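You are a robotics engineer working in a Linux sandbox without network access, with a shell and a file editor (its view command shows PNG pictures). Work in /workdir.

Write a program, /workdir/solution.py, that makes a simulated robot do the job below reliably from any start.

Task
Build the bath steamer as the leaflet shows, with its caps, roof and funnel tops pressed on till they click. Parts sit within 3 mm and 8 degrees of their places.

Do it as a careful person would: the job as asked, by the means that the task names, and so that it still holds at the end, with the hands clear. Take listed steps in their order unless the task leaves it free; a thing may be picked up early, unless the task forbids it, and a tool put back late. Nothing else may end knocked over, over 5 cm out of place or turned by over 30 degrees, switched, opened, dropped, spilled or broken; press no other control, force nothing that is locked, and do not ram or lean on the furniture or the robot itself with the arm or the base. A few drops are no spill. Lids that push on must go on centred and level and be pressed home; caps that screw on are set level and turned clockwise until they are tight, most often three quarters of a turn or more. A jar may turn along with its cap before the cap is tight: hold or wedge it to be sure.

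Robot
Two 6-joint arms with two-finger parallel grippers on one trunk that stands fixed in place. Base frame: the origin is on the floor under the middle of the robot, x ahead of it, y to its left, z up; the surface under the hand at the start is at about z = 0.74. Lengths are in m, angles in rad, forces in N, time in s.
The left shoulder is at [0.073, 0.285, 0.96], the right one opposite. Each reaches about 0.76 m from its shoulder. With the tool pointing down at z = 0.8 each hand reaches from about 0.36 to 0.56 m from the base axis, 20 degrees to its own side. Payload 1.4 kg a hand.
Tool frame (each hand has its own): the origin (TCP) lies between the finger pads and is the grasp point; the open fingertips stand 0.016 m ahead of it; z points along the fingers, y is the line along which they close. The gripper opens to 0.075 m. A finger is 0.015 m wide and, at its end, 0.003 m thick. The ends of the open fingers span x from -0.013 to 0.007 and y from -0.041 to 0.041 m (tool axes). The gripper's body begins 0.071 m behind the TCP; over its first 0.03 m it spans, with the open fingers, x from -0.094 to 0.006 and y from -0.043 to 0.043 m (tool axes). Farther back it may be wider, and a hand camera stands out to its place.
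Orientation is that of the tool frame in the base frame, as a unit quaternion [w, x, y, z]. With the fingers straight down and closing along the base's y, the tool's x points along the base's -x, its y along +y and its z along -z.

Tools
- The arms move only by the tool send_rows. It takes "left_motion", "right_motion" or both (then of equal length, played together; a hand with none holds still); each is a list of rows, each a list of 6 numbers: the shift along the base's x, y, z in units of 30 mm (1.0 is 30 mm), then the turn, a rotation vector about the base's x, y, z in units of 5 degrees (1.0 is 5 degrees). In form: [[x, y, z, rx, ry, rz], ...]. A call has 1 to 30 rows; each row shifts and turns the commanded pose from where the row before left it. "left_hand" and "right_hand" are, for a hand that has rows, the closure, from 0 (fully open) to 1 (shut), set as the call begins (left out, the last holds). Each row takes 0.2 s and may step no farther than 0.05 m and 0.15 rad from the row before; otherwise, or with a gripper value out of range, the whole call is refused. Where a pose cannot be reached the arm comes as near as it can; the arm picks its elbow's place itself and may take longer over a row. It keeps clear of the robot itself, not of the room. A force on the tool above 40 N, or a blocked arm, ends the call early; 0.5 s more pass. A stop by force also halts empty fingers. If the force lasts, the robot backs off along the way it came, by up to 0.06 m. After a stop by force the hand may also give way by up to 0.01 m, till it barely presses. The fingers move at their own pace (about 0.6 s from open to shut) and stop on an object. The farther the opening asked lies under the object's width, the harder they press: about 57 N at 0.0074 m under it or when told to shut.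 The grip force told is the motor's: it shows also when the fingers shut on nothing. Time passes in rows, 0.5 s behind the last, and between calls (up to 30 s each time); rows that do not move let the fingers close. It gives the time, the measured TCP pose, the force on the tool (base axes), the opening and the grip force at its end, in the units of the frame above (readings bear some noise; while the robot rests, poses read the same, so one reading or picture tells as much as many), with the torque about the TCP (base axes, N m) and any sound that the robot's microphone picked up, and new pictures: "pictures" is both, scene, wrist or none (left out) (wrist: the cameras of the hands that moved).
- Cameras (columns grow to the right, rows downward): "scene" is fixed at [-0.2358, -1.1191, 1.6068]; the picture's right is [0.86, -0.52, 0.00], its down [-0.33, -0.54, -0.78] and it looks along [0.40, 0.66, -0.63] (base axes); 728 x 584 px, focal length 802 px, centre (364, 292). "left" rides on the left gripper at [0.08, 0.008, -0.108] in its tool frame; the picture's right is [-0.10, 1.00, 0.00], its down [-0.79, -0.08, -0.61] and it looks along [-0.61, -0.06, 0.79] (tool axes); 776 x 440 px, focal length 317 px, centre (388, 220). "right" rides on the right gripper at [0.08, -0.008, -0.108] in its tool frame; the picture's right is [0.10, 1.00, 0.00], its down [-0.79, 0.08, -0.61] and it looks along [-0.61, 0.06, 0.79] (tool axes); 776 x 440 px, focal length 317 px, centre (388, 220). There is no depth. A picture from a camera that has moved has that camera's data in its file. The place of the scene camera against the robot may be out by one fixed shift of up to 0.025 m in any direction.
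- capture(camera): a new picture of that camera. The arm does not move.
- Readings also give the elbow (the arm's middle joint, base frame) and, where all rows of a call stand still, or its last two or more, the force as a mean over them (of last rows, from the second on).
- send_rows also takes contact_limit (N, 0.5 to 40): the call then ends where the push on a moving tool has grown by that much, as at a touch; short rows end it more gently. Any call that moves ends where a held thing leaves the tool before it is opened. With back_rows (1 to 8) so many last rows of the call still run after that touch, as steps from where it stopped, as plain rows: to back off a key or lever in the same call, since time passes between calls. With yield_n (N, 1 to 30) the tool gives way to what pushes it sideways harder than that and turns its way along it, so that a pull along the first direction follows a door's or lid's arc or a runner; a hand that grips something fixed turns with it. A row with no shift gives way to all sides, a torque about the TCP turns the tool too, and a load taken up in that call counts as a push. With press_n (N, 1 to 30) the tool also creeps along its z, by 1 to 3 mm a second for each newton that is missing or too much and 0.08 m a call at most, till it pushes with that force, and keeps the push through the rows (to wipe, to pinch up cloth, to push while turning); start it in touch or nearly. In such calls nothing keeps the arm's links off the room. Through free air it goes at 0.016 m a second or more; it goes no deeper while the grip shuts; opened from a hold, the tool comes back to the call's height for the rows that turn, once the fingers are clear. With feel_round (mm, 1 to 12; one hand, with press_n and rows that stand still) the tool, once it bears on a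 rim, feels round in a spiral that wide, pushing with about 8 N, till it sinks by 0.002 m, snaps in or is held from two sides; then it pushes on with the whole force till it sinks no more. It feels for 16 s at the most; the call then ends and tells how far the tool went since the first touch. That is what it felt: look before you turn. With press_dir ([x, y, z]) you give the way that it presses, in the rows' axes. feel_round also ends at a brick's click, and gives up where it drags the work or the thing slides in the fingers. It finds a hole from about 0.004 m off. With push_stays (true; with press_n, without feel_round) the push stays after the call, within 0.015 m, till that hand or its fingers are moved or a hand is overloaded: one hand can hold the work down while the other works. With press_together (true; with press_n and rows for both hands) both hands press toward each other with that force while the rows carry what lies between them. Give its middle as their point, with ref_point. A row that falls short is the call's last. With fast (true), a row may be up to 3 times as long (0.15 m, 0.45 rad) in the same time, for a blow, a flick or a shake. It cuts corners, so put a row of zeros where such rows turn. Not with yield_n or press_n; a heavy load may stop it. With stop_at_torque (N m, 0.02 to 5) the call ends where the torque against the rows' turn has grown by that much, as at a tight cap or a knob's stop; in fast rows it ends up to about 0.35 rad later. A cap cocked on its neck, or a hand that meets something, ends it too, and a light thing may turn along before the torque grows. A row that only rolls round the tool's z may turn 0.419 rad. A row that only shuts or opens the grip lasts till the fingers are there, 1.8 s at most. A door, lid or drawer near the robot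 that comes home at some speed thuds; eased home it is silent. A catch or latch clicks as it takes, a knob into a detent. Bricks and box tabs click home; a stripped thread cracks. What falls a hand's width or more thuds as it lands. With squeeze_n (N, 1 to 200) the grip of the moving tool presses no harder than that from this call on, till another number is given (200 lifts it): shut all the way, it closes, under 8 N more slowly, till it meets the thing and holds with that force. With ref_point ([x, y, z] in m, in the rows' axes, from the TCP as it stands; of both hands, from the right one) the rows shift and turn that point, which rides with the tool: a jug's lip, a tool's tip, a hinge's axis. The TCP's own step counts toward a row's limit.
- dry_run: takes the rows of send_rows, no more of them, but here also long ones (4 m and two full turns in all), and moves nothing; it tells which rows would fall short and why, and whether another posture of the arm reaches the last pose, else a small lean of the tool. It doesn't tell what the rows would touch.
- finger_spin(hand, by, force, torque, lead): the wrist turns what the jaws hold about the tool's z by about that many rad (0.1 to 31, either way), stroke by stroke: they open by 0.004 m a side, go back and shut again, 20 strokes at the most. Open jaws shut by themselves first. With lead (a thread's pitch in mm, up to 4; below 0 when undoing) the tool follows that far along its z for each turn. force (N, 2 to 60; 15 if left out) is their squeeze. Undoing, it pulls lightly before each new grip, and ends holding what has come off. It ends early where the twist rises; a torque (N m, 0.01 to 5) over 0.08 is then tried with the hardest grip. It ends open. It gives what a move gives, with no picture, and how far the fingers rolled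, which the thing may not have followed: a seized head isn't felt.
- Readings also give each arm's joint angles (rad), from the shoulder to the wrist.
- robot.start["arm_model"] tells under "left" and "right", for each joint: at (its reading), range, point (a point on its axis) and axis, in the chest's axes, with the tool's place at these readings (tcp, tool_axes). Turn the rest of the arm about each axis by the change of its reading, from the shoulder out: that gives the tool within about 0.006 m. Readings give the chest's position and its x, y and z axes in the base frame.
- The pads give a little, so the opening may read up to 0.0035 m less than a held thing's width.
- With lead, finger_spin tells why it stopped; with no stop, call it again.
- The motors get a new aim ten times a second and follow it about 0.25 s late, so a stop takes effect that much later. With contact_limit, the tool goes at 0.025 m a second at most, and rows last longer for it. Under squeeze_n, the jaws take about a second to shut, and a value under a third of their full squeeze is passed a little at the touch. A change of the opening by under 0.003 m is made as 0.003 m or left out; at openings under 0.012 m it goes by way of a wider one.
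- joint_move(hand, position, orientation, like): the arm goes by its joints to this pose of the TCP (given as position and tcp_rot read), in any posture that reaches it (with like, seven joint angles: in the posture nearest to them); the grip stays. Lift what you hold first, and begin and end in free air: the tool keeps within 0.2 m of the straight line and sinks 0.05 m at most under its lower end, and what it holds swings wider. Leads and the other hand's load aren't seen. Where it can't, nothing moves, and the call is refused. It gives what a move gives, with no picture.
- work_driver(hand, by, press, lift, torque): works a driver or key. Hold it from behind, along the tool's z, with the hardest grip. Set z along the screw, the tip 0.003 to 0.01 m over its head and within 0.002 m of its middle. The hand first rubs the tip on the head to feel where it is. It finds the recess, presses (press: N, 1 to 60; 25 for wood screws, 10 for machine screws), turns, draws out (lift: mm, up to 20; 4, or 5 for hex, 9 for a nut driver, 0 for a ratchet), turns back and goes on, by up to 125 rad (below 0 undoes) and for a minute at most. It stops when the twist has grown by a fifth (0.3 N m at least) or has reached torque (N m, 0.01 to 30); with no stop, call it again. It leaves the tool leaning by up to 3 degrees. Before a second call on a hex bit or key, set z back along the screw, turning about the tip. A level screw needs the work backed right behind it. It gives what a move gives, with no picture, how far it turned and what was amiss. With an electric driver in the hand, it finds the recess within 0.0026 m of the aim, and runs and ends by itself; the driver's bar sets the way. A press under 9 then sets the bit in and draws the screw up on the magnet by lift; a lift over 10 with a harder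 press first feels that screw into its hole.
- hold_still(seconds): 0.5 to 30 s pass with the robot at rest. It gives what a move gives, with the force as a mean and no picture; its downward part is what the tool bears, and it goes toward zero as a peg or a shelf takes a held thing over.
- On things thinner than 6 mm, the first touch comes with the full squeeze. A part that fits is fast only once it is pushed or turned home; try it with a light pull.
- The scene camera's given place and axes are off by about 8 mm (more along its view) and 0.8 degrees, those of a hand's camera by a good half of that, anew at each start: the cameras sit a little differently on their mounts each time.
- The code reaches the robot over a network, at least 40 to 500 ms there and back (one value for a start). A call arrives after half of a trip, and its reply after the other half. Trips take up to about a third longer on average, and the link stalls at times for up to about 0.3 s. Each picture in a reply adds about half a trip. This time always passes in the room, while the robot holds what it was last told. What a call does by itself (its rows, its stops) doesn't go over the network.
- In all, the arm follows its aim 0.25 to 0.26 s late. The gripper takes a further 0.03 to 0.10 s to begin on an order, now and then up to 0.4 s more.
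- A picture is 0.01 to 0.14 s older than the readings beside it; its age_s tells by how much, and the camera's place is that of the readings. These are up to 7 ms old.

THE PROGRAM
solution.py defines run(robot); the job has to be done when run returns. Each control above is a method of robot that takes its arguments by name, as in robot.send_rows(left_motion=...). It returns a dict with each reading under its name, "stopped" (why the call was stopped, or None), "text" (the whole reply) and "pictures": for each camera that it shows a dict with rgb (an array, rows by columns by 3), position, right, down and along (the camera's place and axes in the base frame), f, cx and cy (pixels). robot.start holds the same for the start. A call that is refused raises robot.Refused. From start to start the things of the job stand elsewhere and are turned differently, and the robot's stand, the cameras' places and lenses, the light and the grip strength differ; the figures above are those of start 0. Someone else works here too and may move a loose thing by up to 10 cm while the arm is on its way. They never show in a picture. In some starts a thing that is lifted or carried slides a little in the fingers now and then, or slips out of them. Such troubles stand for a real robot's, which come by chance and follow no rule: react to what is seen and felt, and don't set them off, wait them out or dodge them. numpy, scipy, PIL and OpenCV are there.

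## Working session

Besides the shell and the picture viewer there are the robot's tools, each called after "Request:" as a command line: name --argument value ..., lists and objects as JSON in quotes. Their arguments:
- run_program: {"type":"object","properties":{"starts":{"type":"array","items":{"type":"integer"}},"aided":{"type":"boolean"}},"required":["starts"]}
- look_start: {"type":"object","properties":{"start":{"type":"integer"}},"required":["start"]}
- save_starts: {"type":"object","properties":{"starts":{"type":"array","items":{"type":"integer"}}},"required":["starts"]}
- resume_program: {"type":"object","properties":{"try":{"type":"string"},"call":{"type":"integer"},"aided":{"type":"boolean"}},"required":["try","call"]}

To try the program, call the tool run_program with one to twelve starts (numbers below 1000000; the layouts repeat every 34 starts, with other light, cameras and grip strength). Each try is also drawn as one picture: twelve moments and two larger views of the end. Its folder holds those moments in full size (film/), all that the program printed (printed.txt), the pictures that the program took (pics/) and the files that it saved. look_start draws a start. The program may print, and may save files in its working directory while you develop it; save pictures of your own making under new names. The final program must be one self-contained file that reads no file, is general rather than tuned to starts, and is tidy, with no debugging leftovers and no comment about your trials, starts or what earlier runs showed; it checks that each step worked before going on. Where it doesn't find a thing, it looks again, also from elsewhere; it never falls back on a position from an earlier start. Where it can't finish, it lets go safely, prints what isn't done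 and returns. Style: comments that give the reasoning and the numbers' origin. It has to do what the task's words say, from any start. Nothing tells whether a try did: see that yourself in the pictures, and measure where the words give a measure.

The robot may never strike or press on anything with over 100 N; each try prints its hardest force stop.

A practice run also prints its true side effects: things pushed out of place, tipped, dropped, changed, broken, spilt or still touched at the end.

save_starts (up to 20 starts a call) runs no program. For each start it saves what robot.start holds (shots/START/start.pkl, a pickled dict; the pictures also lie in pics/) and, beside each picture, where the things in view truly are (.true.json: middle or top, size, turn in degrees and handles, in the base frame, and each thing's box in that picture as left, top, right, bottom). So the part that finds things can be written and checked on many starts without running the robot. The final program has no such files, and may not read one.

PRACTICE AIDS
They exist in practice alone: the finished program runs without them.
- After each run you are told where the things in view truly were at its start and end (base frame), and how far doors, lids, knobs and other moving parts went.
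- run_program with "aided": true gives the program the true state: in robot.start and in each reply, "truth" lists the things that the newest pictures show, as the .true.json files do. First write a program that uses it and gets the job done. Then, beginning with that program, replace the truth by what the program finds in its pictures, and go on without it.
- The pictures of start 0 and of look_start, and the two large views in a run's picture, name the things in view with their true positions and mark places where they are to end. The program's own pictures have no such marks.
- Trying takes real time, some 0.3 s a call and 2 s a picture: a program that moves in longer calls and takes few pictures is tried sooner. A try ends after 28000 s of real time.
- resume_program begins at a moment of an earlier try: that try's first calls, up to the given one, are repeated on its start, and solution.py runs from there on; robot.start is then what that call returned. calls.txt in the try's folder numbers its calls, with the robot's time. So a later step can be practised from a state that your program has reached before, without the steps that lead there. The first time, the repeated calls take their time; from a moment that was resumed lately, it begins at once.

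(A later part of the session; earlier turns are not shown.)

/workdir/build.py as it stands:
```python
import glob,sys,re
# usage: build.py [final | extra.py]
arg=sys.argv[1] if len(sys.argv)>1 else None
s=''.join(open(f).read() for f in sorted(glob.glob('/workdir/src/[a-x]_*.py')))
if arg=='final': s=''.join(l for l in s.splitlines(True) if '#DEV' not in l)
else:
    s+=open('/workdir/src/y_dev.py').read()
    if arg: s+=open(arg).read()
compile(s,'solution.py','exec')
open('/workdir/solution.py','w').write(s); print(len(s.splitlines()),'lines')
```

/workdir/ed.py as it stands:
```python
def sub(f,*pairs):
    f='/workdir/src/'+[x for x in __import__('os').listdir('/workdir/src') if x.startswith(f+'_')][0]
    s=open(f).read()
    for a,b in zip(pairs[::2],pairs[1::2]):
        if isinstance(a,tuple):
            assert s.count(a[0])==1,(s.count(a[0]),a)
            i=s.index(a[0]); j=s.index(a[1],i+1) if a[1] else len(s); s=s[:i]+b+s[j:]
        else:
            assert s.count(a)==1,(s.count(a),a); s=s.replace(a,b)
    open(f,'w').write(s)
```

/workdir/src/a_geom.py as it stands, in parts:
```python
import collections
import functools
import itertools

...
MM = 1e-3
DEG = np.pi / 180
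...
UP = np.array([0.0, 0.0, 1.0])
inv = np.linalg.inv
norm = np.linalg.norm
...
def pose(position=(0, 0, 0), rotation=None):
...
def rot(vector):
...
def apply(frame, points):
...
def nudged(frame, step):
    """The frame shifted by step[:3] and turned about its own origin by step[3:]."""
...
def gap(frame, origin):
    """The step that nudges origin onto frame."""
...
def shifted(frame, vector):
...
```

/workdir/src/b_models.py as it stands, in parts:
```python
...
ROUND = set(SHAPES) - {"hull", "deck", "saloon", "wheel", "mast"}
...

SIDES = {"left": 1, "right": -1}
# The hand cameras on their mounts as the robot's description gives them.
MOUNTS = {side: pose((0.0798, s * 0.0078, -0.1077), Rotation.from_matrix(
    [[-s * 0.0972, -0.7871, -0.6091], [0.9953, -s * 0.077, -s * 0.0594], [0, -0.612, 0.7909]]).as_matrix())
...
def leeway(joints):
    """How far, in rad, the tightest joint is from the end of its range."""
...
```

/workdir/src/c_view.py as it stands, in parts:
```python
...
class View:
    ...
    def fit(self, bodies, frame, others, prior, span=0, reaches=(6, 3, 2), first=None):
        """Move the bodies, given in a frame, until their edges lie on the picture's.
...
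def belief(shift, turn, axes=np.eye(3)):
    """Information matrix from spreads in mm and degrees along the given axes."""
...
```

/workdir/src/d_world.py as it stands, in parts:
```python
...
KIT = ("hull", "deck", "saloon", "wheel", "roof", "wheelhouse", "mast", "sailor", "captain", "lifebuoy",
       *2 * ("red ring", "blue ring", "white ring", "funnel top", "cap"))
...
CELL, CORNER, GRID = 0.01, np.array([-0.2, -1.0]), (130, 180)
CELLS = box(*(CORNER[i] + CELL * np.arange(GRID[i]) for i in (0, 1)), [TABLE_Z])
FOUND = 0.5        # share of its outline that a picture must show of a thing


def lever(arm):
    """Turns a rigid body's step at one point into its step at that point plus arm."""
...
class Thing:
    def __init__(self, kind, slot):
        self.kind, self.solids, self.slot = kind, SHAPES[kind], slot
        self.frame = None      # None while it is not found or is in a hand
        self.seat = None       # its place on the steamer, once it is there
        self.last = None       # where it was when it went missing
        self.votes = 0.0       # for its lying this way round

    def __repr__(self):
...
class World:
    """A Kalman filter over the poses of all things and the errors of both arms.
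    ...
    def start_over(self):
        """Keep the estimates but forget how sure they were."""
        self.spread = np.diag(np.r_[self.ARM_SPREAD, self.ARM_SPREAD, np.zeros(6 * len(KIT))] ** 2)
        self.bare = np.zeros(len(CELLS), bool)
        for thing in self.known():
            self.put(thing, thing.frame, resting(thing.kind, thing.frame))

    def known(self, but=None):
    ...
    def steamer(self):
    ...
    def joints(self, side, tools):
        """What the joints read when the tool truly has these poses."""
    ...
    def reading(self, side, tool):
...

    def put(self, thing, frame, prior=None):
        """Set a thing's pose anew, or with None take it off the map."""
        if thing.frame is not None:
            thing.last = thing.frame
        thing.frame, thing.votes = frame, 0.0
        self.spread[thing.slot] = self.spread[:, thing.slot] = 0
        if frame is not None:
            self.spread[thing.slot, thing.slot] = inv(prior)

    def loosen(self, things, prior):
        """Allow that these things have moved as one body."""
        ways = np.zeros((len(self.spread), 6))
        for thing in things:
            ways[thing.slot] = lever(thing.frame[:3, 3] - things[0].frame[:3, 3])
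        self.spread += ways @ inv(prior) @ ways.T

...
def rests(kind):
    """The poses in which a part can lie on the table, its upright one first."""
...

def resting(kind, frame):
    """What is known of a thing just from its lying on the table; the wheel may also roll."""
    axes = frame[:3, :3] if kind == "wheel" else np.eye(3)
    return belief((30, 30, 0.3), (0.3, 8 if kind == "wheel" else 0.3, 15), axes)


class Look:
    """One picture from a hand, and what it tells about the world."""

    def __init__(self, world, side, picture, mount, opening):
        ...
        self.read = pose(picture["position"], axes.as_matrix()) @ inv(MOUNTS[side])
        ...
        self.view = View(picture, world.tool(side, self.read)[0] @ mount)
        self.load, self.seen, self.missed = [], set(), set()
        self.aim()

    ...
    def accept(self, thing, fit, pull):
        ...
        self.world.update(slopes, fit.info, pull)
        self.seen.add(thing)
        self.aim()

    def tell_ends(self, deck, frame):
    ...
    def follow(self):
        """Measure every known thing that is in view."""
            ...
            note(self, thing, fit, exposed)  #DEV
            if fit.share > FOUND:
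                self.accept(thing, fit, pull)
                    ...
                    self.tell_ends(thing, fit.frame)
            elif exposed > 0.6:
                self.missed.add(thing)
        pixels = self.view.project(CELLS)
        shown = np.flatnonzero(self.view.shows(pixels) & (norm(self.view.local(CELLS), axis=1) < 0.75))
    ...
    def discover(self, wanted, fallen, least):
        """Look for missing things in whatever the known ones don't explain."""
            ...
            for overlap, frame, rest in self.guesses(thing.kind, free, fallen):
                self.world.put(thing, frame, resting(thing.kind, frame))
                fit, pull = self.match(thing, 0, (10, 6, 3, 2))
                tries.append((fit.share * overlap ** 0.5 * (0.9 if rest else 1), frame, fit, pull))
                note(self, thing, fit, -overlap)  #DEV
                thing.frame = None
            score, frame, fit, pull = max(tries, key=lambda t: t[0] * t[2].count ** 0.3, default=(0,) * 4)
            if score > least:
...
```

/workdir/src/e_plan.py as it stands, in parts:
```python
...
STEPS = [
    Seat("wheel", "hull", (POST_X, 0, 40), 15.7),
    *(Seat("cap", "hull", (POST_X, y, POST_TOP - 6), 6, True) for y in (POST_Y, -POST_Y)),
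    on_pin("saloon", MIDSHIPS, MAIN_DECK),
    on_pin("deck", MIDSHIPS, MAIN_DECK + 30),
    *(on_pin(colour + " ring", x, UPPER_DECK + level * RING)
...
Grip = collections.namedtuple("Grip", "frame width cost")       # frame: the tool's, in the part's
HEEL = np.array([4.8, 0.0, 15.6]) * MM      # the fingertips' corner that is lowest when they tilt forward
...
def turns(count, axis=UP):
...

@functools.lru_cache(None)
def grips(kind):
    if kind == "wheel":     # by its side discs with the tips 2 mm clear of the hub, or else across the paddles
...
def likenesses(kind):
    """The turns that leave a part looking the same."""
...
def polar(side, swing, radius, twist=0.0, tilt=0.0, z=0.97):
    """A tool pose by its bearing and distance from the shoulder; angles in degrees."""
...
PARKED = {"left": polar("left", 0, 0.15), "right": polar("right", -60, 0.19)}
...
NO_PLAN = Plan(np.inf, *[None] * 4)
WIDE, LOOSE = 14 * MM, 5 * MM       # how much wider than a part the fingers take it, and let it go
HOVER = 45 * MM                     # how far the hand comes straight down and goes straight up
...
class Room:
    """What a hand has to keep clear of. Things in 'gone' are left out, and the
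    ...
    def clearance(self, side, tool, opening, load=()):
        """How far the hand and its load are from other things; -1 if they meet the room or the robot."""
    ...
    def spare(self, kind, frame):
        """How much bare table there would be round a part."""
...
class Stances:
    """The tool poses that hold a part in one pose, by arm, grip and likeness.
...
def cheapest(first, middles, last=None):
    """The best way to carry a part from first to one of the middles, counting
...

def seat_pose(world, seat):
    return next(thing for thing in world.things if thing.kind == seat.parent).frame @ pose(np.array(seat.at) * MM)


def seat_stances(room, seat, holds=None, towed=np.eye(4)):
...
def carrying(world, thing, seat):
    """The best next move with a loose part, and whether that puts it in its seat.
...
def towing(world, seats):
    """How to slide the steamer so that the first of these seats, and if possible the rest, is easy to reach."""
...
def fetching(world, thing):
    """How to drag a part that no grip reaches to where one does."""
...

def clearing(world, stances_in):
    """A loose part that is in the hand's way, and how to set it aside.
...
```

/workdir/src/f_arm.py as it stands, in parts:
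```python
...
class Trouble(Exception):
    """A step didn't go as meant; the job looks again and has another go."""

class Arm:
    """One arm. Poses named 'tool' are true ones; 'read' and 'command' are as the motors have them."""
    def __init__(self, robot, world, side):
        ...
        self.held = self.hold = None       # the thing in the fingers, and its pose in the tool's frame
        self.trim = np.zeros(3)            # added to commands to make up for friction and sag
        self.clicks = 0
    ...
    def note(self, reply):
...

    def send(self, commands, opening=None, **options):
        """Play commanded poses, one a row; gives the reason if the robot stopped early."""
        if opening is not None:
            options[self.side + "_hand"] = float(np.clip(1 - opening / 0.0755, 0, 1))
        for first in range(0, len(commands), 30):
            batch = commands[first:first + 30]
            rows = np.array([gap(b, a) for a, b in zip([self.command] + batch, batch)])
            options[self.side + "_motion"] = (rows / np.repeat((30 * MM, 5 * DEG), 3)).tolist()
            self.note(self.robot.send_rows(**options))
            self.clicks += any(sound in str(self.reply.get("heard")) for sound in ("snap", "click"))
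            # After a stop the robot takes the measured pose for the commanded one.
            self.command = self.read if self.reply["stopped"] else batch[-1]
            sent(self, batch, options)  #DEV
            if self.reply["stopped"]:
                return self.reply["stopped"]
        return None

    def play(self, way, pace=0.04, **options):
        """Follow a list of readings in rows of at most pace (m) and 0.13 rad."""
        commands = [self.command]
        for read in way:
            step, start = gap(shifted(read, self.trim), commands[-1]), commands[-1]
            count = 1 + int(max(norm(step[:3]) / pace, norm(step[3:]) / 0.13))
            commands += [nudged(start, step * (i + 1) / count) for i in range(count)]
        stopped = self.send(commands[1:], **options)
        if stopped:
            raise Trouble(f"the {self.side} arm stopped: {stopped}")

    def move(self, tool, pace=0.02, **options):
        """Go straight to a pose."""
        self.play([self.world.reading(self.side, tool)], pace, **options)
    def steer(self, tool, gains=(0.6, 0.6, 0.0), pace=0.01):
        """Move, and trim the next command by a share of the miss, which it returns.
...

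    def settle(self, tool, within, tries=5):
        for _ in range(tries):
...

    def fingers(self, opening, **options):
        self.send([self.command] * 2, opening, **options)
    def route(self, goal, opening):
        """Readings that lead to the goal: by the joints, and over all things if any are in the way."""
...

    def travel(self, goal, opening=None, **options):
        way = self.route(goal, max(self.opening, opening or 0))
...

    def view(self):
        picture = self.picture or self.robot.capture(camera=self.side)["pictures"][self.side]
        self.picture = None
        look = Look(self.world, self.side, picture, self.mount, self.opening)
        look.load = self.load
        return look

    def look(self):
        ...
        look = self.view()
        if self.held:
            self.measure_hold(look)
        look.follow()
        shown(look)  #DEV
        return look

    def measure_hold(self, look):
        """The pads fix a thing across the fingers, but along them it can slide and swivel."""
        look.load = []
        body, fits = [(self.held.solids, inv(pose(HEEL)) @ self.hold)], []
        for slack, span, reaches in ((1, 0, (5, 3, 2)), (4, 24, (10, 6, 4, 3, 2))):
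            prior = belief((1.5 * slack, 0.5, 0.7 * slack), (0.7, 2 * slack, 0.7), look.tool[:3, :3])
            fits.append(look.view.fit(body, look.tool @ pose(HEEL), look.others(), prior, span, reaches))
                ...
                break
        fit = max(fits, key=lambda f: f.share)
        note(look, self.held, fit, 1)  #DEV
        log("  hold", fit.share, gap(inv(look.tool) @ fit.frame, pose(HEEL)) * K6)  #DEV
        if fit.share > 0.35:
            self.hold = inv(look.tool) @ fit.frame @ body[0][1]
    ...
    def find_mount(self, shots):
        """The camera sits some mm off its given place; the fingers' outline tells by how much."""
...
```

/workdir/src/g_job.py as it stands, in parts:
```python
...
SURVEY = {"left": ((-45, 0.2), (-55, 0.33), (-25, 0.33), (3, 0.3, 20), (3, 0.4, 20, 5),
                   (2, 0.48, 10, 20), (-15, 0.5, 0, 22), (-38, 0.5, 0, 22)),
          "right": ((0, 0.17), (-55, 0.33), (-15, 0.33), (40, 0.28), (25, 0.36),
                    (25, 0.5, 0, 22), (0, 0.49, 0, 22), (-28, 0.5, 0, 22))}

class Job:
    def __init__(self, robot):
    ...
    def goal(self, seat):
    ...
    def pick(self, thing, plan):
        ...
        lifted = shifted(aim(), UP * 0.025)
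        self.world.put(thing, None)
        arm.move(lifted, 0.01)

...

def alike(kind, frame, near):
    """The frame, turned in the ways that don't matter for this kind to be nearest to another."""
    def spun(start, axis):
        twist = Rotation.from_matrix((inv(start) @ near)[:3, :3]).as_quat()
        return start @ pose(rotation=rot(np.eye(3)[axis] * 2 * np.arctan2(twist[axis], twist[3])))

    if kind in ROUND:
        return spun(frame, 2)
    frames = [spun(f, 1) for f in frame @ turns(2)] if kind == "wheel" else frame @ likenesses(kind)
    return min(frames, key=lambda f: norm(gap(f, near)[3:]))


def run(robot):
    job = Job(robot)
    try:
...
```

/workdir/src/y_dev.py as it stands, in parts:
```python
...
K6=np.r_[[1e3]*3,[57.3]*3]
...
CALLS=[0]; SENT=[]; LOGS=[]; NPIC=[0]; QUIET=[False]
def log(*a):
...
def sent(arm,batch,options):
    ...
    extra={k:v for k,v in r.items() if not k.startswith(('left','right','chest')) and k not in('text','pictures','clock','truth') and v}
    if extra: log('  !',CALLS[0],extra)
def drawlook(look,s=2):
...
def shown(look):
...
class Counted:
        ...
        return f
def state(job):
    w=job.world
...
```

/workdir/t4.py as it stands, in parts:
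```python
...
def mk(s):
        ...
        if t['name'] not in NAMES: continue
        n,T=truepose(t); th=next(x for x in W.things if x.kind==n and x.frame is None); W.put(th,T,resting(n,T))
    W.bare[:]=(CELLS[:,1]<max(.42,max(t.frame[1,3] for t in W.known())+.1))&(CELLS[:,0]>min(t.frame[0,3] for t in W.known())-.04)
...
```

```bash
cd /workdir && cp -r src src_bak1 && python3 - <<'E'
from ed import sub
sub('d',
'''        self.seat = None       # its place on the steamer, once it is there
        self.last = None       # where it was when it went missing
        self.votes = 0.0       # for its lying this way round
''','''        self.seat = None       # its step in the leaflet, once it is on the steamer
        self.berth = None      # and then its pose in the hull's frame
        self.last = None       # where it was when it went missing
        self.doubts = 0        # pictures in a row that should have shown it and didn't
        self.votes = 0.0       # for its lying this way round
''',
('    def put(self, thing, frame, prior=None):','    def loosen('),
'''    def put(self, thing, frame):
        """Set a thing's pose anew, or with None take it off the map. The hull takes its parts along."""
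        thing.frame, thing.doubts, thing.votes = frame, 0, 0.0
        self.spread[thing.slot] = self.spread[:, thing.slot] = 0
        if frame is not None and thing.seat:
            follows = lever(frame[:3, 3] - self.hull.frame[:3, 3])
            self.spread[thing.slot] = follows @ self.spread[self.hull.slot]
            self.spread[:, thing.slot] = self.spread[:, self.hull.slot] @ follows.T
        if frame is not None:
            self.spread[thing.slot, thing.slot] += inv(freedom(thing))
        for part in self.things:
            if part.seat and thing is self.hull:
                self.put(part, None if frame is None else frame @ part.berth)

    def lose(self, thing):
        log("lost", thing)  #DEV
        thing.last = thing.frame
        self.put(thing, None)

''',
'''        for thing in self.known():
            self.put(thing, thing.frame, resting(thing.kind, thing.frame))
''','''        for thing in self.known():
            self.put(thing, thing.frame)
''',
('def resting(kind, frame):','class Look:'),
'''def freedom(thing):
    """What is known of a thing just from its being in its seat or on the table; the wheel may also roll."""
    rolls = thing.kind == "wheel"
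    axes = thing.frame[:3, :3] if rolls else np.eye(3)
    shift, yaw = (0.6, 1 if thing.kind in ("wheel", "saloon", "deck") else 5) if thing.seat else ((30, 30, 0.3), 15)
    return belief(shift, (0.3, 8 if rolls else 0.3, yaw), axes)


''',
'''        self.load, self.seen, self.missed = [], set(), set()''','''        self.load, self.seen = [], set()''',
'''        self.seen.add(thing)
        self.aim()''','''        self.seen.add(thing)
        thing.doubts = 0
        self.aim()''',
'''            elif exposed > 0.6:
                self.missed.add(thing)
''','''            elif fit.share < ABSENT and exposed > (0.25 if thing is self.world.hull else 0.65):
                thing.doubts += 1
''',
'''FOUND = 0.5        # share of its outline that a picture must show of a thing
''','''FOUND, ABSENT = 0.5, 0.3       # share of its outline that a picture shows of a thing that is there, or isn't
''',
'''                self.world.put(thing, frame, resting(thing.kind, frame))
                fit, pull''','''                self.world.put(thing, frame)
                fit, pull''',
'''                thing.frame = None
''','''                self.world.put(thing, None)
''',
'''                self.world.put(thing, frame, resting(thing.kind, frame))
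                self.accept''','''                self.world.put(thing, frame)
                log("found", thing, score, frame[:3, 3] * 1e3, frame[2, 2])  #DEV
                self.accept''')
sub('f',
('    def send(self, commands','    def move('),
'''    def send(self, commands, opening=None, **options):
        """Play commanded poses, one a row."""
        if opening is not None:
            options[self.side + "_hand"] = float(np.clip(1 - opening / OPEN, 0, 1))
        rows = np.array([gap(b, a) for a, b in zip([self.command] + commands, commands)])
        options[self.side + "_motion"] = (rows / np.repeat((30 * MM, 5 * DEG), 3)).tolist()
        self.note(self.robot.send_rows(**options))
        self.clicks += any(sound in str(self.reply.get("heard")) for sound in ("snap", "click"))
        # After a stop or a row that fell short, the robot's next row starts from where it got to.
        stopped, short = self.reply["stopped"], "out of reach" in self.reply["text"]
        self.command = self.read if stopped or short else commands[-1]
        sent(self, commands, options)  #DEV
        if self.held and self.opening < 0.6 * self.width:
            self.held.last, dropped, self.held = self.tool @ self.hold, self.held, None
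            raise Trouble(f"the {dropped} slipped out of the fingers")
        if stopped or norm(gap(self.command, commands[-1])[:3]) > 0.02:
            raise Trouble(f"the {self.side} arm stopped: {stopped or 'out of reach'}")

    def play(self, way, pace=0.04, pictures="none", **options):
        """Follow a list of readings in rows of at most pace (m) and 0.13 rad."""
        way = [shifted(read, self.trim) for read in way]
        while way:
            commands = [self.command]
            while way and len(commands) <= 30:
                step = gap(way[0], commands[-1])
                count = 1 + int(max(norm(step[:3]) / pace, norm(step[3:]) / 0.13))
                commands.append(way.pop(0) if count == 1 else nudged(commands[-1], step / count))
            self.send(commands[1:], pictures="none" if way else pictures, **options)

''',
'''        self.trim = np.zeros(3) ''','''        self.width = 0.0                   # the opening with which it was taken
        self.trim = np.zeros(3) ''',
('    def settle(','    def fingers('),
'''    def settle(self, tool, within, tries=4):
        """Steer to a pose until the miss is within bounds; three times as much is a failure."""
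        for _ in range(tries):
            miss = abs(self.steer(tool, 0.6)) / within
            if miss.max() < 1:
                return
        if miss.max() > 3:
            raise Trouble(f"the {self.side} hand doesn't get to its aim")

''',
('    def travel(','    def view('),
'''    def travel(self, goal, opening=None, short=0.0, **options):
        """Go to a pose, or stop that far short of it."""
        way = self.route(goal, max(self.opening, opening or 0))
        end = way[-1]
        while len(way) > 1 and norm(way[-1][:3, 3] - end[:3, 3]) < short:
            way.pop()
        self.trim[:] = 0
        self.play(way + way[-1:], 0.045, opening=opening, **options)

    def rise(self, height, pace=0.012, **options):
        """Go straight up, as far as the arm reaches."""
        start = self.world.tool(self.side, shifted(self.command, -self.trim))[0]
        start[2, 3] = self.tool[2, 3]
        tools = np.array([shifted(start, UP * h) for h in np.linspace(height, 0, 8)])
        self.move(tools[np.argmax(leeway(self.world.joints(self.side, tools)) > -0.05)], pace, **options)

''',
'''            prior = belief((1.5 * slack, 0.5, 0.7 * slack), (0.7, 2 * slack, 0.7), look.tool[:3, :3])''',
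'''            prior = belief((1.5 * slack, 0.5, 0.7 * slack), (0.5, 0.7 * slack ** 2, 0.5), look.tool[:3, :3])''',
'''        fit = max(fits, key=lambda f: f.share)
''','''        fit = fits[-1] if fits[-1].share > fits[0].share + 0.12 else fits[0]
''',
'''        if fit.share > 0.35:''','''        if fit.share > FOUND:''')
sub('b','''SIDES = {"left": 1, "right": -1}
''','''SIDES = {"left": 1, "right": -1}
OPEN = 0.0755
''')
sub('e',
'''def seat_pose(world, seat):
    return next(thing for thing in world.things if thing.kind == seat.parent).frame @ pose(np.array(seat.at) * MM)
''','''def parent_of(world, seat):
    return world.things[KIT.index(seat.parent)]


def seat_pose(world, seat):
    return parent_of(world, seat).frame @ pose(np.array(seat.at) * MM)
''',
'''@functools.lru_cache(None)
def cloud(kind):''','''def alike(kind, frame, near):
    """The frame, turned in the ways that don't matter for this kind to be nearest to another."""
    def spun(start, axis):
        twist = Rotation.from_matrix((inv(start) @ near)[:3, :3]).as_quat()
        return start @ pose(rotation=rot(np.eye(3)[axis] * 2 * np.arctan2(twist[axis], twist[3])))

    if kind in ROUND:
        return spun(frame, 2)
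    frames = [spun(f, 1) for f in frame @ turns(2)] if kind == "wheel" else frame @ likenesses(kind)
    return min(frames, key=lambda f: norm(gap(f, near)[3:]))


@functools.lru_cache(None)
def cloud(kind):''',
('def clearing(',None),
'''def clearing(world, wanted, stances_in):
    """A loose part that keeps the hand from the wanted one or from its seat, and how to set it aside.
    stances_in(room) gives the blocked Stances."""
    place = stances_in(Room(world)).frame[:3, 3]
    near = {thing: norm(thing.frame[:3, 3] - place) for thing in world.known(wanted) if thing not in world.steamer()}
    for thing in sorted(near, key=near.get):
        if near[thing] < 0.22 and cheapest(None, [stances_in(Room(world, [wanted, thing]))]).cost < np.inf:
            room, holds = Room(world, [thing]), grips(thing.kind)
            spots = [frame for frame in room.spots(thing.kind, rests(thing.kind)[0]) if norm(frame[:3, 3] - place) > 0.2]
            plan = cheapest(Stances(room, thing.kind, thing.frame, holds),
                            [Stances(room, thing.kind, frame, holds) for frame in spots])
            if plan.cost < np.inf:
                return thing, plan
    return None, NO_PLAN
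''')
sub('g',('class Job:',None),'''CAPTIVE = ("wheel", "saloon", "deck", "red ring", "blue ring", "white ring")     # can't be knocked out of their seats
# Sideways offsets (mm) for further tries at a pin or socket, along and across the
# fingers' heading. The camera judges least well along it.
PROBES = ((0, 0), (0, 0), (1.6, 0), (-1.6, 0), (0, 1.4), (0, -1.4), (3.2, 0), (-3.2, 0))


class Job:
    def __init__(self, robot):
        self.world = World()
        self.arms = {side: Arm(robot, self.world, side) for side in SIDES}
        self.arm = None        # the one that is at work
        self.troubles = (Trouble, robot.Refused)

    def use(self, side):
        """Give an arm the table to itself."""
        if self.arm and self.arm.side != side:
            self.arm.travel(PARKED[self.arm.side])
        self.arm = self.arms[side]
        return self.arm

    # ---- looking

    def missing(self):
        return [thing for thing in self.world.things
                if thing.frame is None and not thing.seat and thing is not self.arm.held]

    def survey(self):
        world, shots = self.world, []
        for side in ("right", "left"):
            arm = self.arms[side]
            first = (arm.picture, arm.opening)
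            arm.travel(PARKED[side], 0.03, pictures="wrist")
            arm.find_mount([first, (arm.picture, arm.opening)])
            shots += [(arm, *first), (arm, arm.picture, arm.opening)]
        for side in ("right", "left"):
            arm = self.use(side)
            for place in SURVEY[side]:
                arm.travel(polar(side, *place), OPEN, pictures="wrist")
                shots.append((arm, arm.picture, arm.opening))
        # The first pass starts from readings that are degrees off; the second one doesn't.
        for least in (0.65, 0.5):
            world.start_over()
            for arm, picture, opening in shots:
                self.take_in(Look(world, arm.side, picture, arm.mount, opening), False, least)
        log("missing", self.missing())  #DEV

    def take_in(self, look, fallen, least):
        look.follow()
        for thing in self.world.known():
            if thing.doubts > 1 and not thing.seat:
                self.world.lose(thing)
        look.discover(self.missing(), fallen, least)

    def look(self):
        """Take a picture, and measure the held thing and all that is in view."""
        look = self.arm.view()
        self.take_in(look, True, 0.55)
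        shown(look)  #DEV
        return look

    def search(self, thing, rounds=2):
        """Look for a thing, first near where it was, then all over the table and again from other places."""
        where = np.array([0.35, 0, 0]) if thing.last is None else thing.last[:3, 3]
        for swing, z in ((0, 0.97), (-8, 0.93))[:rounds]:
            views = [(side, polar(side, place[0] + swing, *place[1:], z=z)) for side in SIDES for place in SURVEY[side]]
            while views and thing.frame is None:
                views.sort(key=lambda view: norm(view[1][:2, 3] - where[:2]) + 0.15 * (view[0] != self.arm.side))
                side, tool = views.pop(0)
                self.use(side).travel(tool, OPEN, pictures="wrist")
                self.look()
        return thing.frame is not None

    def approach(self, thing, goal, opening=None):
        """Travel to a pose by a thing, making sure on the way and there that it hasn't been moved."""
        planned = thing.frame
        for short in (0.06, 0):
            self.arm.travel(goal(), opening, short, pictures="wrist")
            look = self.look()
            if thing.frame is not None and not short and thing.doubts and not thing.seat:
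                self.world.lose(thing)
            if thing.frame is None or (
                    abs(gap(alike(thing.kind, thing.frame, planned), planned)) > np.repeat((0.012, 0.2), 3)).any():
                raise Moved(f"the {thing} isn't where it was")

    # ---- handling

    def reach(self, thing, plan):
        """Bring the open fingers to a grip on a thing; gives the thing's frame as the grip means it."""
        arm = self.use(plan.side)

        def part():
            return alike(thing.kind, thing.frame, plan.pick @ inv(plan.grip.frame))

        top = apply(thing.frame, cloud(thing.kind))[:, 2].max()
        rise = UP * np.clip(top + 0.012 - apply(plan.pick, HEEL)[2], 0.015, HOVER)
        self.tried = (plan.side, plan.pick)
        self.approach(thing, lambda: shifted(part() @ plan.grip.frame, rise), min(plan.grip.width + WIDE, OPEN))
        arm.steer(shifted(part() @ plan.grip.frame, rise - UP * 0.008), 0.6)
        arm.settle(part() @ plan.grip.frame, 0.9 * MM)
        log("  at", gap(arm.tool, part() @ plan.grip.frame) * K6, arm.force)  #DEV
        return part()

    def grasp(self, thing, plan):
        part, arm = self.reach(thing, plan), self.arm
        arm.fingers(0)
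        log("  width", arm.opening * 1e3, plan.grip.width * 1e3, arm.force)  #DEV
        if abs(arm.opening - plan.grip.width) > 4 * MM:
            arm.fingers(plan.grip.width + WIDE)
            raise Trouble(f"the fingers missed the {thing}")
        # Closing centres the part between the fingers and leaves the rest of the miss.
        miss = (inv(arm.tool) @ part @ plan.grip.frame)[:3, 3] * (1, 0, 1)
        return pose(miss) @ inv(plan.grip.frame)

    def pick(self, thing, plan):
        hold, arm = self.grasp(thing, plan), self.arm
        arm.held, arm.hold, arm.width = thing, hold, arm.opening
        self.world.put(thing, None)
        self.tried = (plan.side, plan.place)
        arm.rise(0.025)

    def let_go(self, frame, seat=None):
        """Take the push off the held part, which now rests in that pose, open, and draw the fingers off it."""
        arm, thing = self.arm, self.arm.held
        thing.seat, arm.held = seat, None
        thing.berth = seat and inv(self.world.hull.frame) @ frame
        self.world.put(thing, frame)
        thing.votes = 50.0
        arm.rise(0)
        arm.fingers(max(arm.width + LOOSE + MM, 13 * MM))
        top = apply(frame, cloud(thing.kind))[:, 2].max()
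        arm.rise(np.clip(top + 0.015 - apply(arm.tool, HEEL)[2], 0.025, HOVER), pictures="wrist")
        self.look()
        log("  sits", gap(thing.frame, frame) * K6 if thing.frame is not None else None, thing.doubts)  #DEV

    def holder(self, frame, near):
        """The tool pose that puts the held part in a pose, as it now lies in the fingers."""
        arm = self.arm
        return alike(arm.held.kind, frame, near @ arm.hold) @ inv(arm.hold)

    def check_hold(self, tool):
        arm = self.arm
        if leeway(self.world.joints(arm.side, tool)) < -0.03 or (
                Room(self.world).clearance(arm.side, tool, arm.width + 2 * MM) < -1.5 * MM):
            raise Trouble(f"the {arm.held} lies too far askew in the fingers")

    def set_down(self, plan):
        arm, frame = self.arm, plan.place @ inv(plan.grip.frame)
        arm.travel(shifted(self.holder(frame, plan.place), UP * 0.02), pictures="wrist")
        self.look()
        if Room(self.world).spare(arm.held.kind, frame) < CELL:
            raise Moved("something else is in that place")
        for height in (10, 3, 0, -2, -4, -6):
            miss = arm.steer(shifted(self.holder(frame, plan.place), UP * height * MM), (0.5, 0.5, 0.6 * (height > 5)))
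            if miss[2] > 2 * MM and height < 0:
                break
        self.let_go(frame)

    def put_by(self):
        """Set the held part down wherever there is room."""
        arm, room = self.arm, Room(self.world)
        kind, hold = arm.held.kind, [Grip(inv(arm.hold), arm.width, 0)]
        for rest, lift in itertools.product(rests(kind), (0, 5 * MM, 12 * MM)):
            plan = cheapest(None, [Stances(room, kind, shifted(spot, UP * lift), hold) for spot in room.spots(kind, rest)])
            if plan.cost < np.inf:
                return self.set_down(plan._replace(place=shifted(plan.place, -UP * lift)))
        raise Trouble(f"there is no place for the {kind}")

    def thread(self, seat, aim):
        """Lower the held part onto its pin or into its socket; tells whether it got home.

        The arm gives about 1 mm for 2 N, so a part that stays 4.5 mm behind its aim is resting on something.
        """
        arm, clicks = self.arm, self.arm.clicks
        arm.settle(aim(seat.entry + 3.5), np.array([0.7, 0.7, 1.5]) * MM)
        end = 0 if seat.click else -3
        heights = [h for h in seat.entry - np.array([-1, 1.5, 4, 7]) if h > end + 1] + [5] * (seat.entry > 16) + [end]
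        for height in heights:
            # Once the part is guided, steering against the guide would only push the steamer about.
            miss = arm.steer(aim(height), (0.5, 0.5, 0) if height > seat.entry - 3 else 0, 0.007) / MM
            log("  h", float(height), miss, arm.force)  #DEV
            if miss[2] > (8 if seat.click else 4.5):
                break
        while seat.click and arm.clicks == clicks and arm.force[2] < 30 and miss[2] < 22:
            height -= 2
            miss = arm.steer(aim(height), (0.3, 0.3, 0), 0.005) / MM
            log("  p", float(height), miss, arm.force)  #DEV
        return arm.clicks > clicks if seat.click else height + miss[2] < 3

    def fit_in(self, seat, plan):
        world, arm = self.world, self.arm

        def aim(height, offset=(0, 0)):
            tool = self.holder(seat_pose(world, seat), plan.place)
            across = tool[:3, 1]
            return shifted(tool, (UP * height + np.cross(across, UP) * offset[0] + across * offset[1]) * MM)

        self.approach(world.hull, lambda: aim(seat.entry + 10))
        for offset in PROBES:
            self.check_hold(aim(0))
            home = self.thread(seat, functools.partial(aim, offset=offset))
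            # The steamer stands loose, so every touch may have shifted it a little.
            world.loosen(world.steamer(), belief((1, 1, 0.05), (0.05, 0.05, 0.5)))
            if home:
                return self.let_go(aim(0) @ arm.hold, seat)
            log("  JAM", CALLS[0])  #DEV
            arm.move(aim(seat.entry + 8), 0.008, pictures="wrist")
            if world.hull not in self.look().seen:
                raise Moved("the hull isn't where it was")
        raise Trouble(f"the {seat.kind} doesn't go home")

    def slide(self, thing, plan):
        """Move a thing over the table: the steamer held in the fingers, a part under their tips."""
        towed = thing is self.world.hull
        start = (self.grasp if towed else self.reach)(thing, plan)
        arm, down = self.arm, -UP * (0 if towed else 8 * MM)
        first = arm.tool
        arm.move(shifted(first, down), 0.003)
        log("  press", gap(arm.tool, first) * K6, arm.force)  #DEV
        step = gap(plan.place @ inv(plan.grip.frame), plan.pick @ inv(plan.grip.frame))
        way = [nudged(thing.frame, step * share) @ inv(thing.frame) @ first for share in np.linspace(0.1, 1, 10)]
        arm.play([self.world.reading(arm.side, shifted(tool, down)) for tool in way], 0.008)
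        log("  slid", gap(arm.tool, way[-1]) * K6, arm.force)  #DEV
        votes = thing.votes
        self.world.put(thing, nudged(thing.frame, step))
        thing.votes = votes
        arm.fingers(plan.grip.width + WIDE)
        arm.rise(HOVER, pictures="wrist")
        if thing not in self.look().seen and thing.frame is not None:
            self.world.lose(thing)

    # ---- the order of things

    def advance(self, seats):
        """Make the next move toward filling the first of these seats."""
        world, seat = self.world, seats[0]
        if self.arm.held:
            return self.put_by()
        parts = [thing for thing in world.known() if thing.kind == seat.kind and not thing.seat]
        for thing in self.missing():
            needed = thing is world.hull or (thing.kind == seat.kind and not parts)
            # A thing that has gone astray could be in the hand's way, so it is looked for at once.
            if needed or thing.last is not None:
                found, thing.last = self.search(thing, 2 if needed else 1), None
                if needed and not found:
                    raise Trouble(f"the {thing} can't be found")
                return None
        access = cheapest(None, [seat_stances(Room(world, parts), seat)])
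        if access.cost > 6:
            plan = towing(world, seats)
            log("TOW", access.cost, plan.cost)  #DEV
            if plan.cost < access.cost - 1:
                return self.slide(world.hull, plan)
        plan, direct, thing = min(((*carrying(world, thing, seat), thing) for thing in parts), key=lambda o: o[0].cost)
        log(seat.kind, plan.side, plan.cost, direct, "call", CALLS[0], tilts_of(plan))  #DEV
        if plan.cost == np.inf:
            blocked = (functools.partial(seat_stances, seat=seat) if access.cost == np.inf else
                       functools.partial(Stances, kind=thing.kind, frame=thing.frame, holds=grips(thing.kind)))
            wanted, direct = thing, False
            thing, plan = clearing(world, wanted, blocked)
            log("CLEAR", thing, plan.cost)  #DEV
            if not thing:
                plan = fetching(world, wanted) if access.cost < np.inf else NO_PLAN
                log("FETCH", plan.cost)  #DEV
                if plan.cost == np.inf:
                    raise Trouble(f"neither arm can bring the {wanted} to its place")
                return self.slide(wanted, plan)
        self.pick(thing, plan)
        return self.fit_in(seat, plan) if direct else self.set_down(plan)

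    def recover(self, trouble):
        """Back off upward, and shun the pose that went wrong unless a moved thing was to blame."""
        log("TROUBLE", CALLS[0], trouble)  #DEV
        if self.tried and not isinstance(trouble, Moved):
            self.world.failed.append(self.tried)
        with contextlib.suppress(*self.troubles):
            self.arm.rise(0.03 * (self.arm.tool[2, 3] < 0.93), pictures="wrist")
            self.look()

    def left_to_do(self):
        return [seat for seat in STEPS if not any(thing.seat is seat for thing in self.world.things)]

    def build(self):
        tries = collections.Counter()
        while self.left_to_do():
            seats, self.tried = self.left_to_do(), None
            tries[seats[0]] += 1
            if tries[seats[0]] > 10:
                return
            checkpoint(self)  #DEV
            try:
                self.advance(seats)
            except self.troubles as trouble:
                self.recover(trouble)

    def leave(self):
        with contextlib.suppress(*self.troubles):
            if self.arm.held:
                self.put_by()
            self.arm.travel(PARKED[self.arm.side])


def run(robot):
    job = Job(robot)
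    job.survey()
    job.build()
    job.leave()
    if job.left_to_do():
        print("Not done:", ", ".join(seat.kind for seat in job.left_to_do()))
''')
sub('f','''class Arm:''','''class Moved(Trouble):
    """Something isn't where the plan took it to be."""


class Arm:''')
sub('a','import collections\n','import collections\nimport contextlib\n')
sub('y',('def state(job):',None),'''def tilts_of(p): return [round(np.arctan2(-T[2,0],-T[2,2])/DEG) for T in (p.pick,p.place)] if p.cost<np.inf else ''
def state(job):
    w=job.world
    return dict(errors=w.errors,spread=w.spread,bare=w.bare,looked=w.looked,failed=w.failed,things=[(t.frame,None if t.seat is None else [s is t.seat for s in STEPS].index(True),t.last,t.berth,t.votes) for t in w.things],
      arms={s:(a.mount,a.command,a.trim,a.hold,a.width,a.held and w.things.index(a.held)) for s,a in job.arms.items()},busy=job.arm.side,calls=CALLS[0])
def checkpoint(job):
    pickle.dump(state(job),open('c%04d.pkl'%CALLS[0],'wb'))
    if CALLS[0]>LIMIT[0]: raise SystemExit
def restore(w,c,job=None):
    w.errors,w.spread,w.bare,w.looked,w.failed=c['errors'],c['spread'],c['bare'],c['looked'],c['failed']
    for t,(f,s,l,b,v) in zip(w.things,c['things']): t.frame,t.seat,t.last,t.berth,t.votes=f,None if s is None else STEPS[s],l,b,v
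    if job:
        for s,a in job.arms.items():
            a.mount,a.command,a.trim,a.hold,a.width,h=c['arms'][s]; a.picture=None; a.held=h and w.things[h]
        job.arm=job.arms[c['busy']]; CALLS[0]=c['calls']
RESUME=None
LIMIT=[1200]
_run=run
def run(robot):
    QUIET[0]=True; t=time.time()
    if RESUME:
        import base64,zlib
        Job.survey=lambda job:restore(job.world,pickle.loads(zlib.decompress(base64.b64decode(RESUME))),job)
    try: _run(Counted(robot))
    except SystemExit: print('limit')
    finally:
        pickle.dump(SENT,open('sent.pkl','wb')); log('real',time.time()-t,'cpu',time.process_time(),'calls',CALLS[0])
''',
'''    if extra: log(''','''    if 'out of reach' in r['text']: log('  !',CALLS[0],[l for l in r['text'].split('\\n') if 'out of reach' in l][0][55:250])
    if extra: log(''')
sub('f',('        look.load = self.load\n        return look\n','    def measure_hold'),'''        if self.held:
            self.measure_hold(look)
        return look

''','''        look.load = []
''','','''    def view(self):
''','''    def view(self):
        """The newest picture, with the held thing measured in it."""
''')
E
sed -i 's/W.put(th,T,resting(n,T))/W.put(th,T)/' t4.py; python3 build.py
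```

```text
1765 lines
```

Request:
run_program --starts '[1,0,3,2]'

```text
start 1: the program ran to its end; ended at 206 s after 74 calls; force stops 0; side effects: none; picture: runs/013_start1/film.png
truly, at the start (base frame, m): steamer hull middle [0.399, -0.069, 0.806], turned -92.0 degrees; paddle wheel middle [0.222, 0.067, 0.766], turned 180.0 degrees; saloon middle [0.487, 0.299, 0.755], turned 178.0 degrees; upper deck middle [0.294, 0.31, 0.753], turned 84.0 degrees; wheelhouse middle [0.311, 0.158, 0.757], turned 2.0 degrees; lifebuoy middle [0.514, -0.387, 0.745], turned -38.0 degrees; red funnel ring middle [0.307, -0.174, 0.748], turned 57.0 degrees; blue funnel ring middle [0.491, -0.217, 0.748], turned -94.0 degrees; white funnel ring middle [0.251, -0.217, 0.748], turned 116.0 degrees; white funnel ring middle [0.504, -0.109, 0.748], turned -3.0 degrees; blue funnel ring middle [0.234, -0.052, 0.748], turned -99.0 degrees; red funnel ring middle [0.456, -0.267, 0.748], turned 81.0 degrees; toy captain middle [0.37, -0.282, 0.763], turned -151.0 degrees; toy sailor middle [0.302, -0.005, 0.763], turned -162.0 degrees; mast middle [0.5, -0.447, 0.788], turned 180.0 degrees; bearing cap middle [0.505, 0.223, 0.746], turned 149.0 degrees
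truly, at the end (base frame, m): steamer hull middle [0.399, -0.069, 0.806], turned -92.0 degrees; paddle wheel middle [0.406, 0.082, 0.78], turned 88.0 degrees; saloon middle [0.487, 0.299, 0.755], turned 178.0 degrees; upper deck middle [0.294, 0.31, 0.753], turned 84.0 degrees; wheelhouse middle [0.311, 0.158, 0.757], turned 2.0 degrees; lifebuoy middle [0.514, -0.387, 0.745], turned -38.0 degrees; red funnel ring middle [0.307, -0.174, 0.748], turned 57.0 degrees; blue funnel ring middle [0.491, -0.217, 0.748], turned -94.0 degrees; white funnel ring middle [0.251, -0.217, 0.748], turned 116.0 degrees; white funnel ring middle [0.504, -0.109, 0.748], turned -3.0 degrees; blue funnel ring middle [0.234, -0.052, 0.748], turned -99.0 degrees; red funnel ring middle [0.456, -0.267, 0.748], turned 81.0 degrees; toy captain middle [0.37, -0.282, 0.763], turned -151.0 degrees; toy sailor middle [0.302, -0.005, 0.763], turned -162.0 degrees; mast middle [0.5, -0.447, 0.788], turned 180.0 degrees; bearing cap middle [0.577, 0.22, 0.746], turned 145.0 degrees
Not done: cap, saloon, deck, red ring, blue ring, white ring, white ring, blue ring, red ring, funnel top, funnel top, wheelhouse, roof, mast, lifebuoy, sailor, captain

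start 0: the program ran to its end; ended at 1190 s after 511 calls; force stops 0; side effects: none; picture: runs/013_start0/film.png
truly, at the start (base frame, m): steamer hull middle [0.371, -0.192, 0.806], turned -91.0 degrees; paddle wheel middle [0.3, 0.052, 0.766], turned -79.0 degrees; saloon middle [0.51, 0.072, 0.755], turned -103.0 degrees; upper deck middle [0.285, 0.21, 0.753], turned 140.0 degrees; wheelhouse middle [0.265, -0.218, 0.757], turned 24.0 degrees; lifebuoy middle [0.481, -0.363, 0.745], turned -177.0 degrees; red funnel ring middle [0.212, -0.296, 0.748], turned 99.0 degrees; blue funnel ring middle [0.273, -0.401, 0.748], turned -9.0 degrees; white funnel ring middle [0.468, -0.064, 0.748], turned 37.0 degrees; white funnel ring middle [0.293, -0.494, 0.748], turned 63.0 degrees; blue funnel ring middle [0.569, -0.233, 0.748], turned 34.0 degrees; red funnel ring middle [0.492, -0.443, 0.748], turned -118.0 degrees; toy captain middle [0.194, -0.563, 0.763], turned 11.0 degrees; toy sailor middle [0.491, -0.284, 0.763], turned 21.0 degrees; mast middle [0.347, -0.494, 0.788], turned -87.0 degrees; bearing cap middle [0.404, 0.23, 0.746], turned 113.0 degrees
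truly, at the end (base frame, m): steamer hull middle [0.371, -0.192, 0.806], turned -92.0 degrees; paddle wheel middle [0.375, -0.042, 0.78], turned -92.0 degrees; saloon middle [0.372, -0.164, 0.791], turned -91.0 degrees; upper deck middle [0.372, -0.168, 0.819], turned -91.0 degrees; wheelhouse middle [0.37, -0.232, 0.832], turned -117.0 degrees; lifebuoy middle [0.487, -0.378, 0.755], turned -163.0 degrees; red funnel ring middle [0.371, -0.189, 0.855], turned 74.0 degrees; blue funnel ring middle [0.373, -0.139, 0.855], turned 41.0 degrees; white funnel ring middle [0.372, -0.139, 0.839], turned 124.0 degrees; red funnel ring middle [0.372, -0.139, 0.823], turned -88.0 degrees; toy captain middle [0.194, -0.563, 0.763], turned 11.0 degrees; toy sailor middle [0.491, -0.284, 0.763], turned 21.0 degrees; mast middle [0.367, -0.315, 0.824], turned -92.0 degrees; bearing cap middle [0.413, -0.042, 0.792], turned -146.0 degrees; bearing cap middle [0.337, -0.04, 0.792], turned -51.0 degrees; wheelhouse roof middle [0.37, -0.232, 0.851], turned -88.0 degrees
Not done: lifebuoy, sailor, captain

start 3: the program ran to its end; ended at 1375 s after 663 calls; force stops 3, the hardest at 44 N; side effects: none; picture: runs/013_start3/film.png
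truly, at the start (base frame, m): steamer hull middle [0.512, -0.226, 0.806], turned -91.0 degrees; paddle wheel middle [0.508, 0.043, 0.766], turned -158.0 degrees; saloon middle [0.651, 0.09, 0.755], turned 179.0 degrees; upper deck middle [0.374, 0.149, 0.753], turned -120.0 degrees; wheelhouse middle [0.306, -0.075, 0.757], turned -37.0 degrees; lifebuoy middle [0.316, -0.291, 0.745], turned -64.0 degrees; red funnel ring middle [0.548, -0.557, 0.748], turned -85.0 degrees; blue funnel ring middle [0.481, -0.462, 0.748], turned -18.0 degrees; white funnel ring middle [0.488, -0.624, 0.748], turned -141.0 degrees; white funnel ring middle [0.325, -0.638, 0.748], turned -68.0 degrees; blue funnel ring middle [0.406, -0.198, 0.748], turned -56.0 degrees; red funnel ring middle [0.417, -0.635, 0.748], turned 174.0 degrees; toy captain middle [0.416, -0.443, 0.763], turned 21.0 degrees; toy sailor middle [0.346, -0.537, 0.763], turned -169.0 degrees; mast middle [0.368, -0.262, 0.788], turned -77.0 degrees; bearing cap middle [0.383, -0.074, 0.746], turned 180.0 degrees
truly, at the end (base frame, m): steamer hull middle [0.509, -0.226, 0.806], turned -94.0 degrees; paddle wheel middle [0.519, -0.076, 0.78], turned -94.0 degrees; saloon middle [0.511, -0.197, 0.791], turned -94.0 degrees; upper deck middle [0.511, -0.201, 0.819], turned -94.0 degrees; wheelhouse middle [0.507, -0.263, 0.832], turned -83.0 degrees; lifebuoy middle [0.516, -0.134, 0.82], turned -29.0 degrees; red funnel ring middle [0.509, -0.223, 0.855], turned -157.0 degrees; blue funnel ring middle [0.512, -0.172, 0.855], turned 166.0 degrees; white funnel ring middle [0.508, -0.223, 0.839], turned -144.0 degrees; white funnel ring middle [0.513, -0.173, 0.839], turned -30.0 degrees; red funnel ring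 middle [0.513, -0.173, 0.823], turned 135.0 degrees; toy captain middle [0.48, -0.316, 0.799], turned 81.0 degrees; toy sailor middle [0.526, -0.32, 0.799], turned -71.0 degrees; mast middle [0.501, -0.348, 0.824], turned -94.0 degrees; bearing cap middle [0.481, -0.072, 0.792], turned -32.0 degrees; wheelhouse roof middle [0.507, -0.263, 0.851], turned 173.0 degrees

start 2: the program ran to its end; ended at 1045 s after 512 calls; force stops 0; side effects: none; picture: runs/013_start2/film.png
truly, at the start (base frame, m): steamer hull middle [0.4, -0.128, 0.806], turned 91.0 degrees; paddle wheel middle [0.507, -0.171, 0.766], turned 167.0 degrees; saloon middle [0.522, 0.121, 0.755], turned 178.0 degrees; upper deck middle [0.31, 0.158, 0.753], turned 54.0 degrees; wheelhouse middle [0.502, -0.061, 0.757], turned -24.0 degrees; lifebuoy middle [0.335, -0.406, 0.745], turned 67.0 degrees; red funnel ring middle [0.422, -0.579, 0.748], turned 134.0 degrees; blue funnel ring middle [0.569, -0.356, 0.748], turned 164.0 degrees; white funnel ring middle [0.292, -0.303, 0.748], turned -8.0 degrees; white funnel ring middle [0.596, -0.282, 0.748], turned 42.0 degrees; blue funnel ring middle [0.268, -0.541, 0.748], turned -75.0 degrees; red funnel ring middle [0.675, -0.51, 0.748], turned -176.0 degrees; toy captain middle [0.517, -0.302, 0.763], turned 101.0 degrees; toy sailor middle [0.426, -0.372, 0.763], turned -80.0 degrees; mast middle [0.263, -0.142, 0.788], turned -65.0 degrees; bearing cap middle [0.469, 0.222, 0.746], turned -140.0 degrees
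truly, at the end (base frame, m): steamer hull middle [0.4, -0.128, 0.806], turned 91.0 degrees; paddle wheel middle [0.404, -0.278, 0.78], turned 91.0 degrees; saloon middle [0.401, -0.156, 0.791], turned 91.0 degrees; upper deck middle [0.4, -0.153, 0.819], turned 91.0 degrees; wheelhouse middle [0.4, -0.09, 0.832], turned 142.0 degrees; lifebuoy middle [0.402, -0.22, 0.82], turned -47.0 degrees; red funnel ring middle [0.401, -0.181, 0.823], turned -48.0 degrees; blue funnel ring middle [0.4, -0.131, 0.823], turned 155.0 degrees; white funnel ring middle [0.4, -0.181, 0.839], turned -3.0 degrees; white funnel ring middle [0.4, -0.131, 0.839], turned 59.0 degrees; blue funnel ring middle [0.4, -0.181, 0.855], turned -146.0 degrees; red funnel ring middle [0.4, -0.131, 0.855], turned -155.0 degrees; toy captain middle [0.42, -0.035, 0.799], turned 161.0 degrees; toy sailor middle [0.374, -0.036, 0.799], turned 1.0 degrees; mast middle [0.396, -0.005, 0.824], turned 90.0 degrees; bearing cap middle [0.365, -0.279, 0.792], turned -173.0 degrees
```

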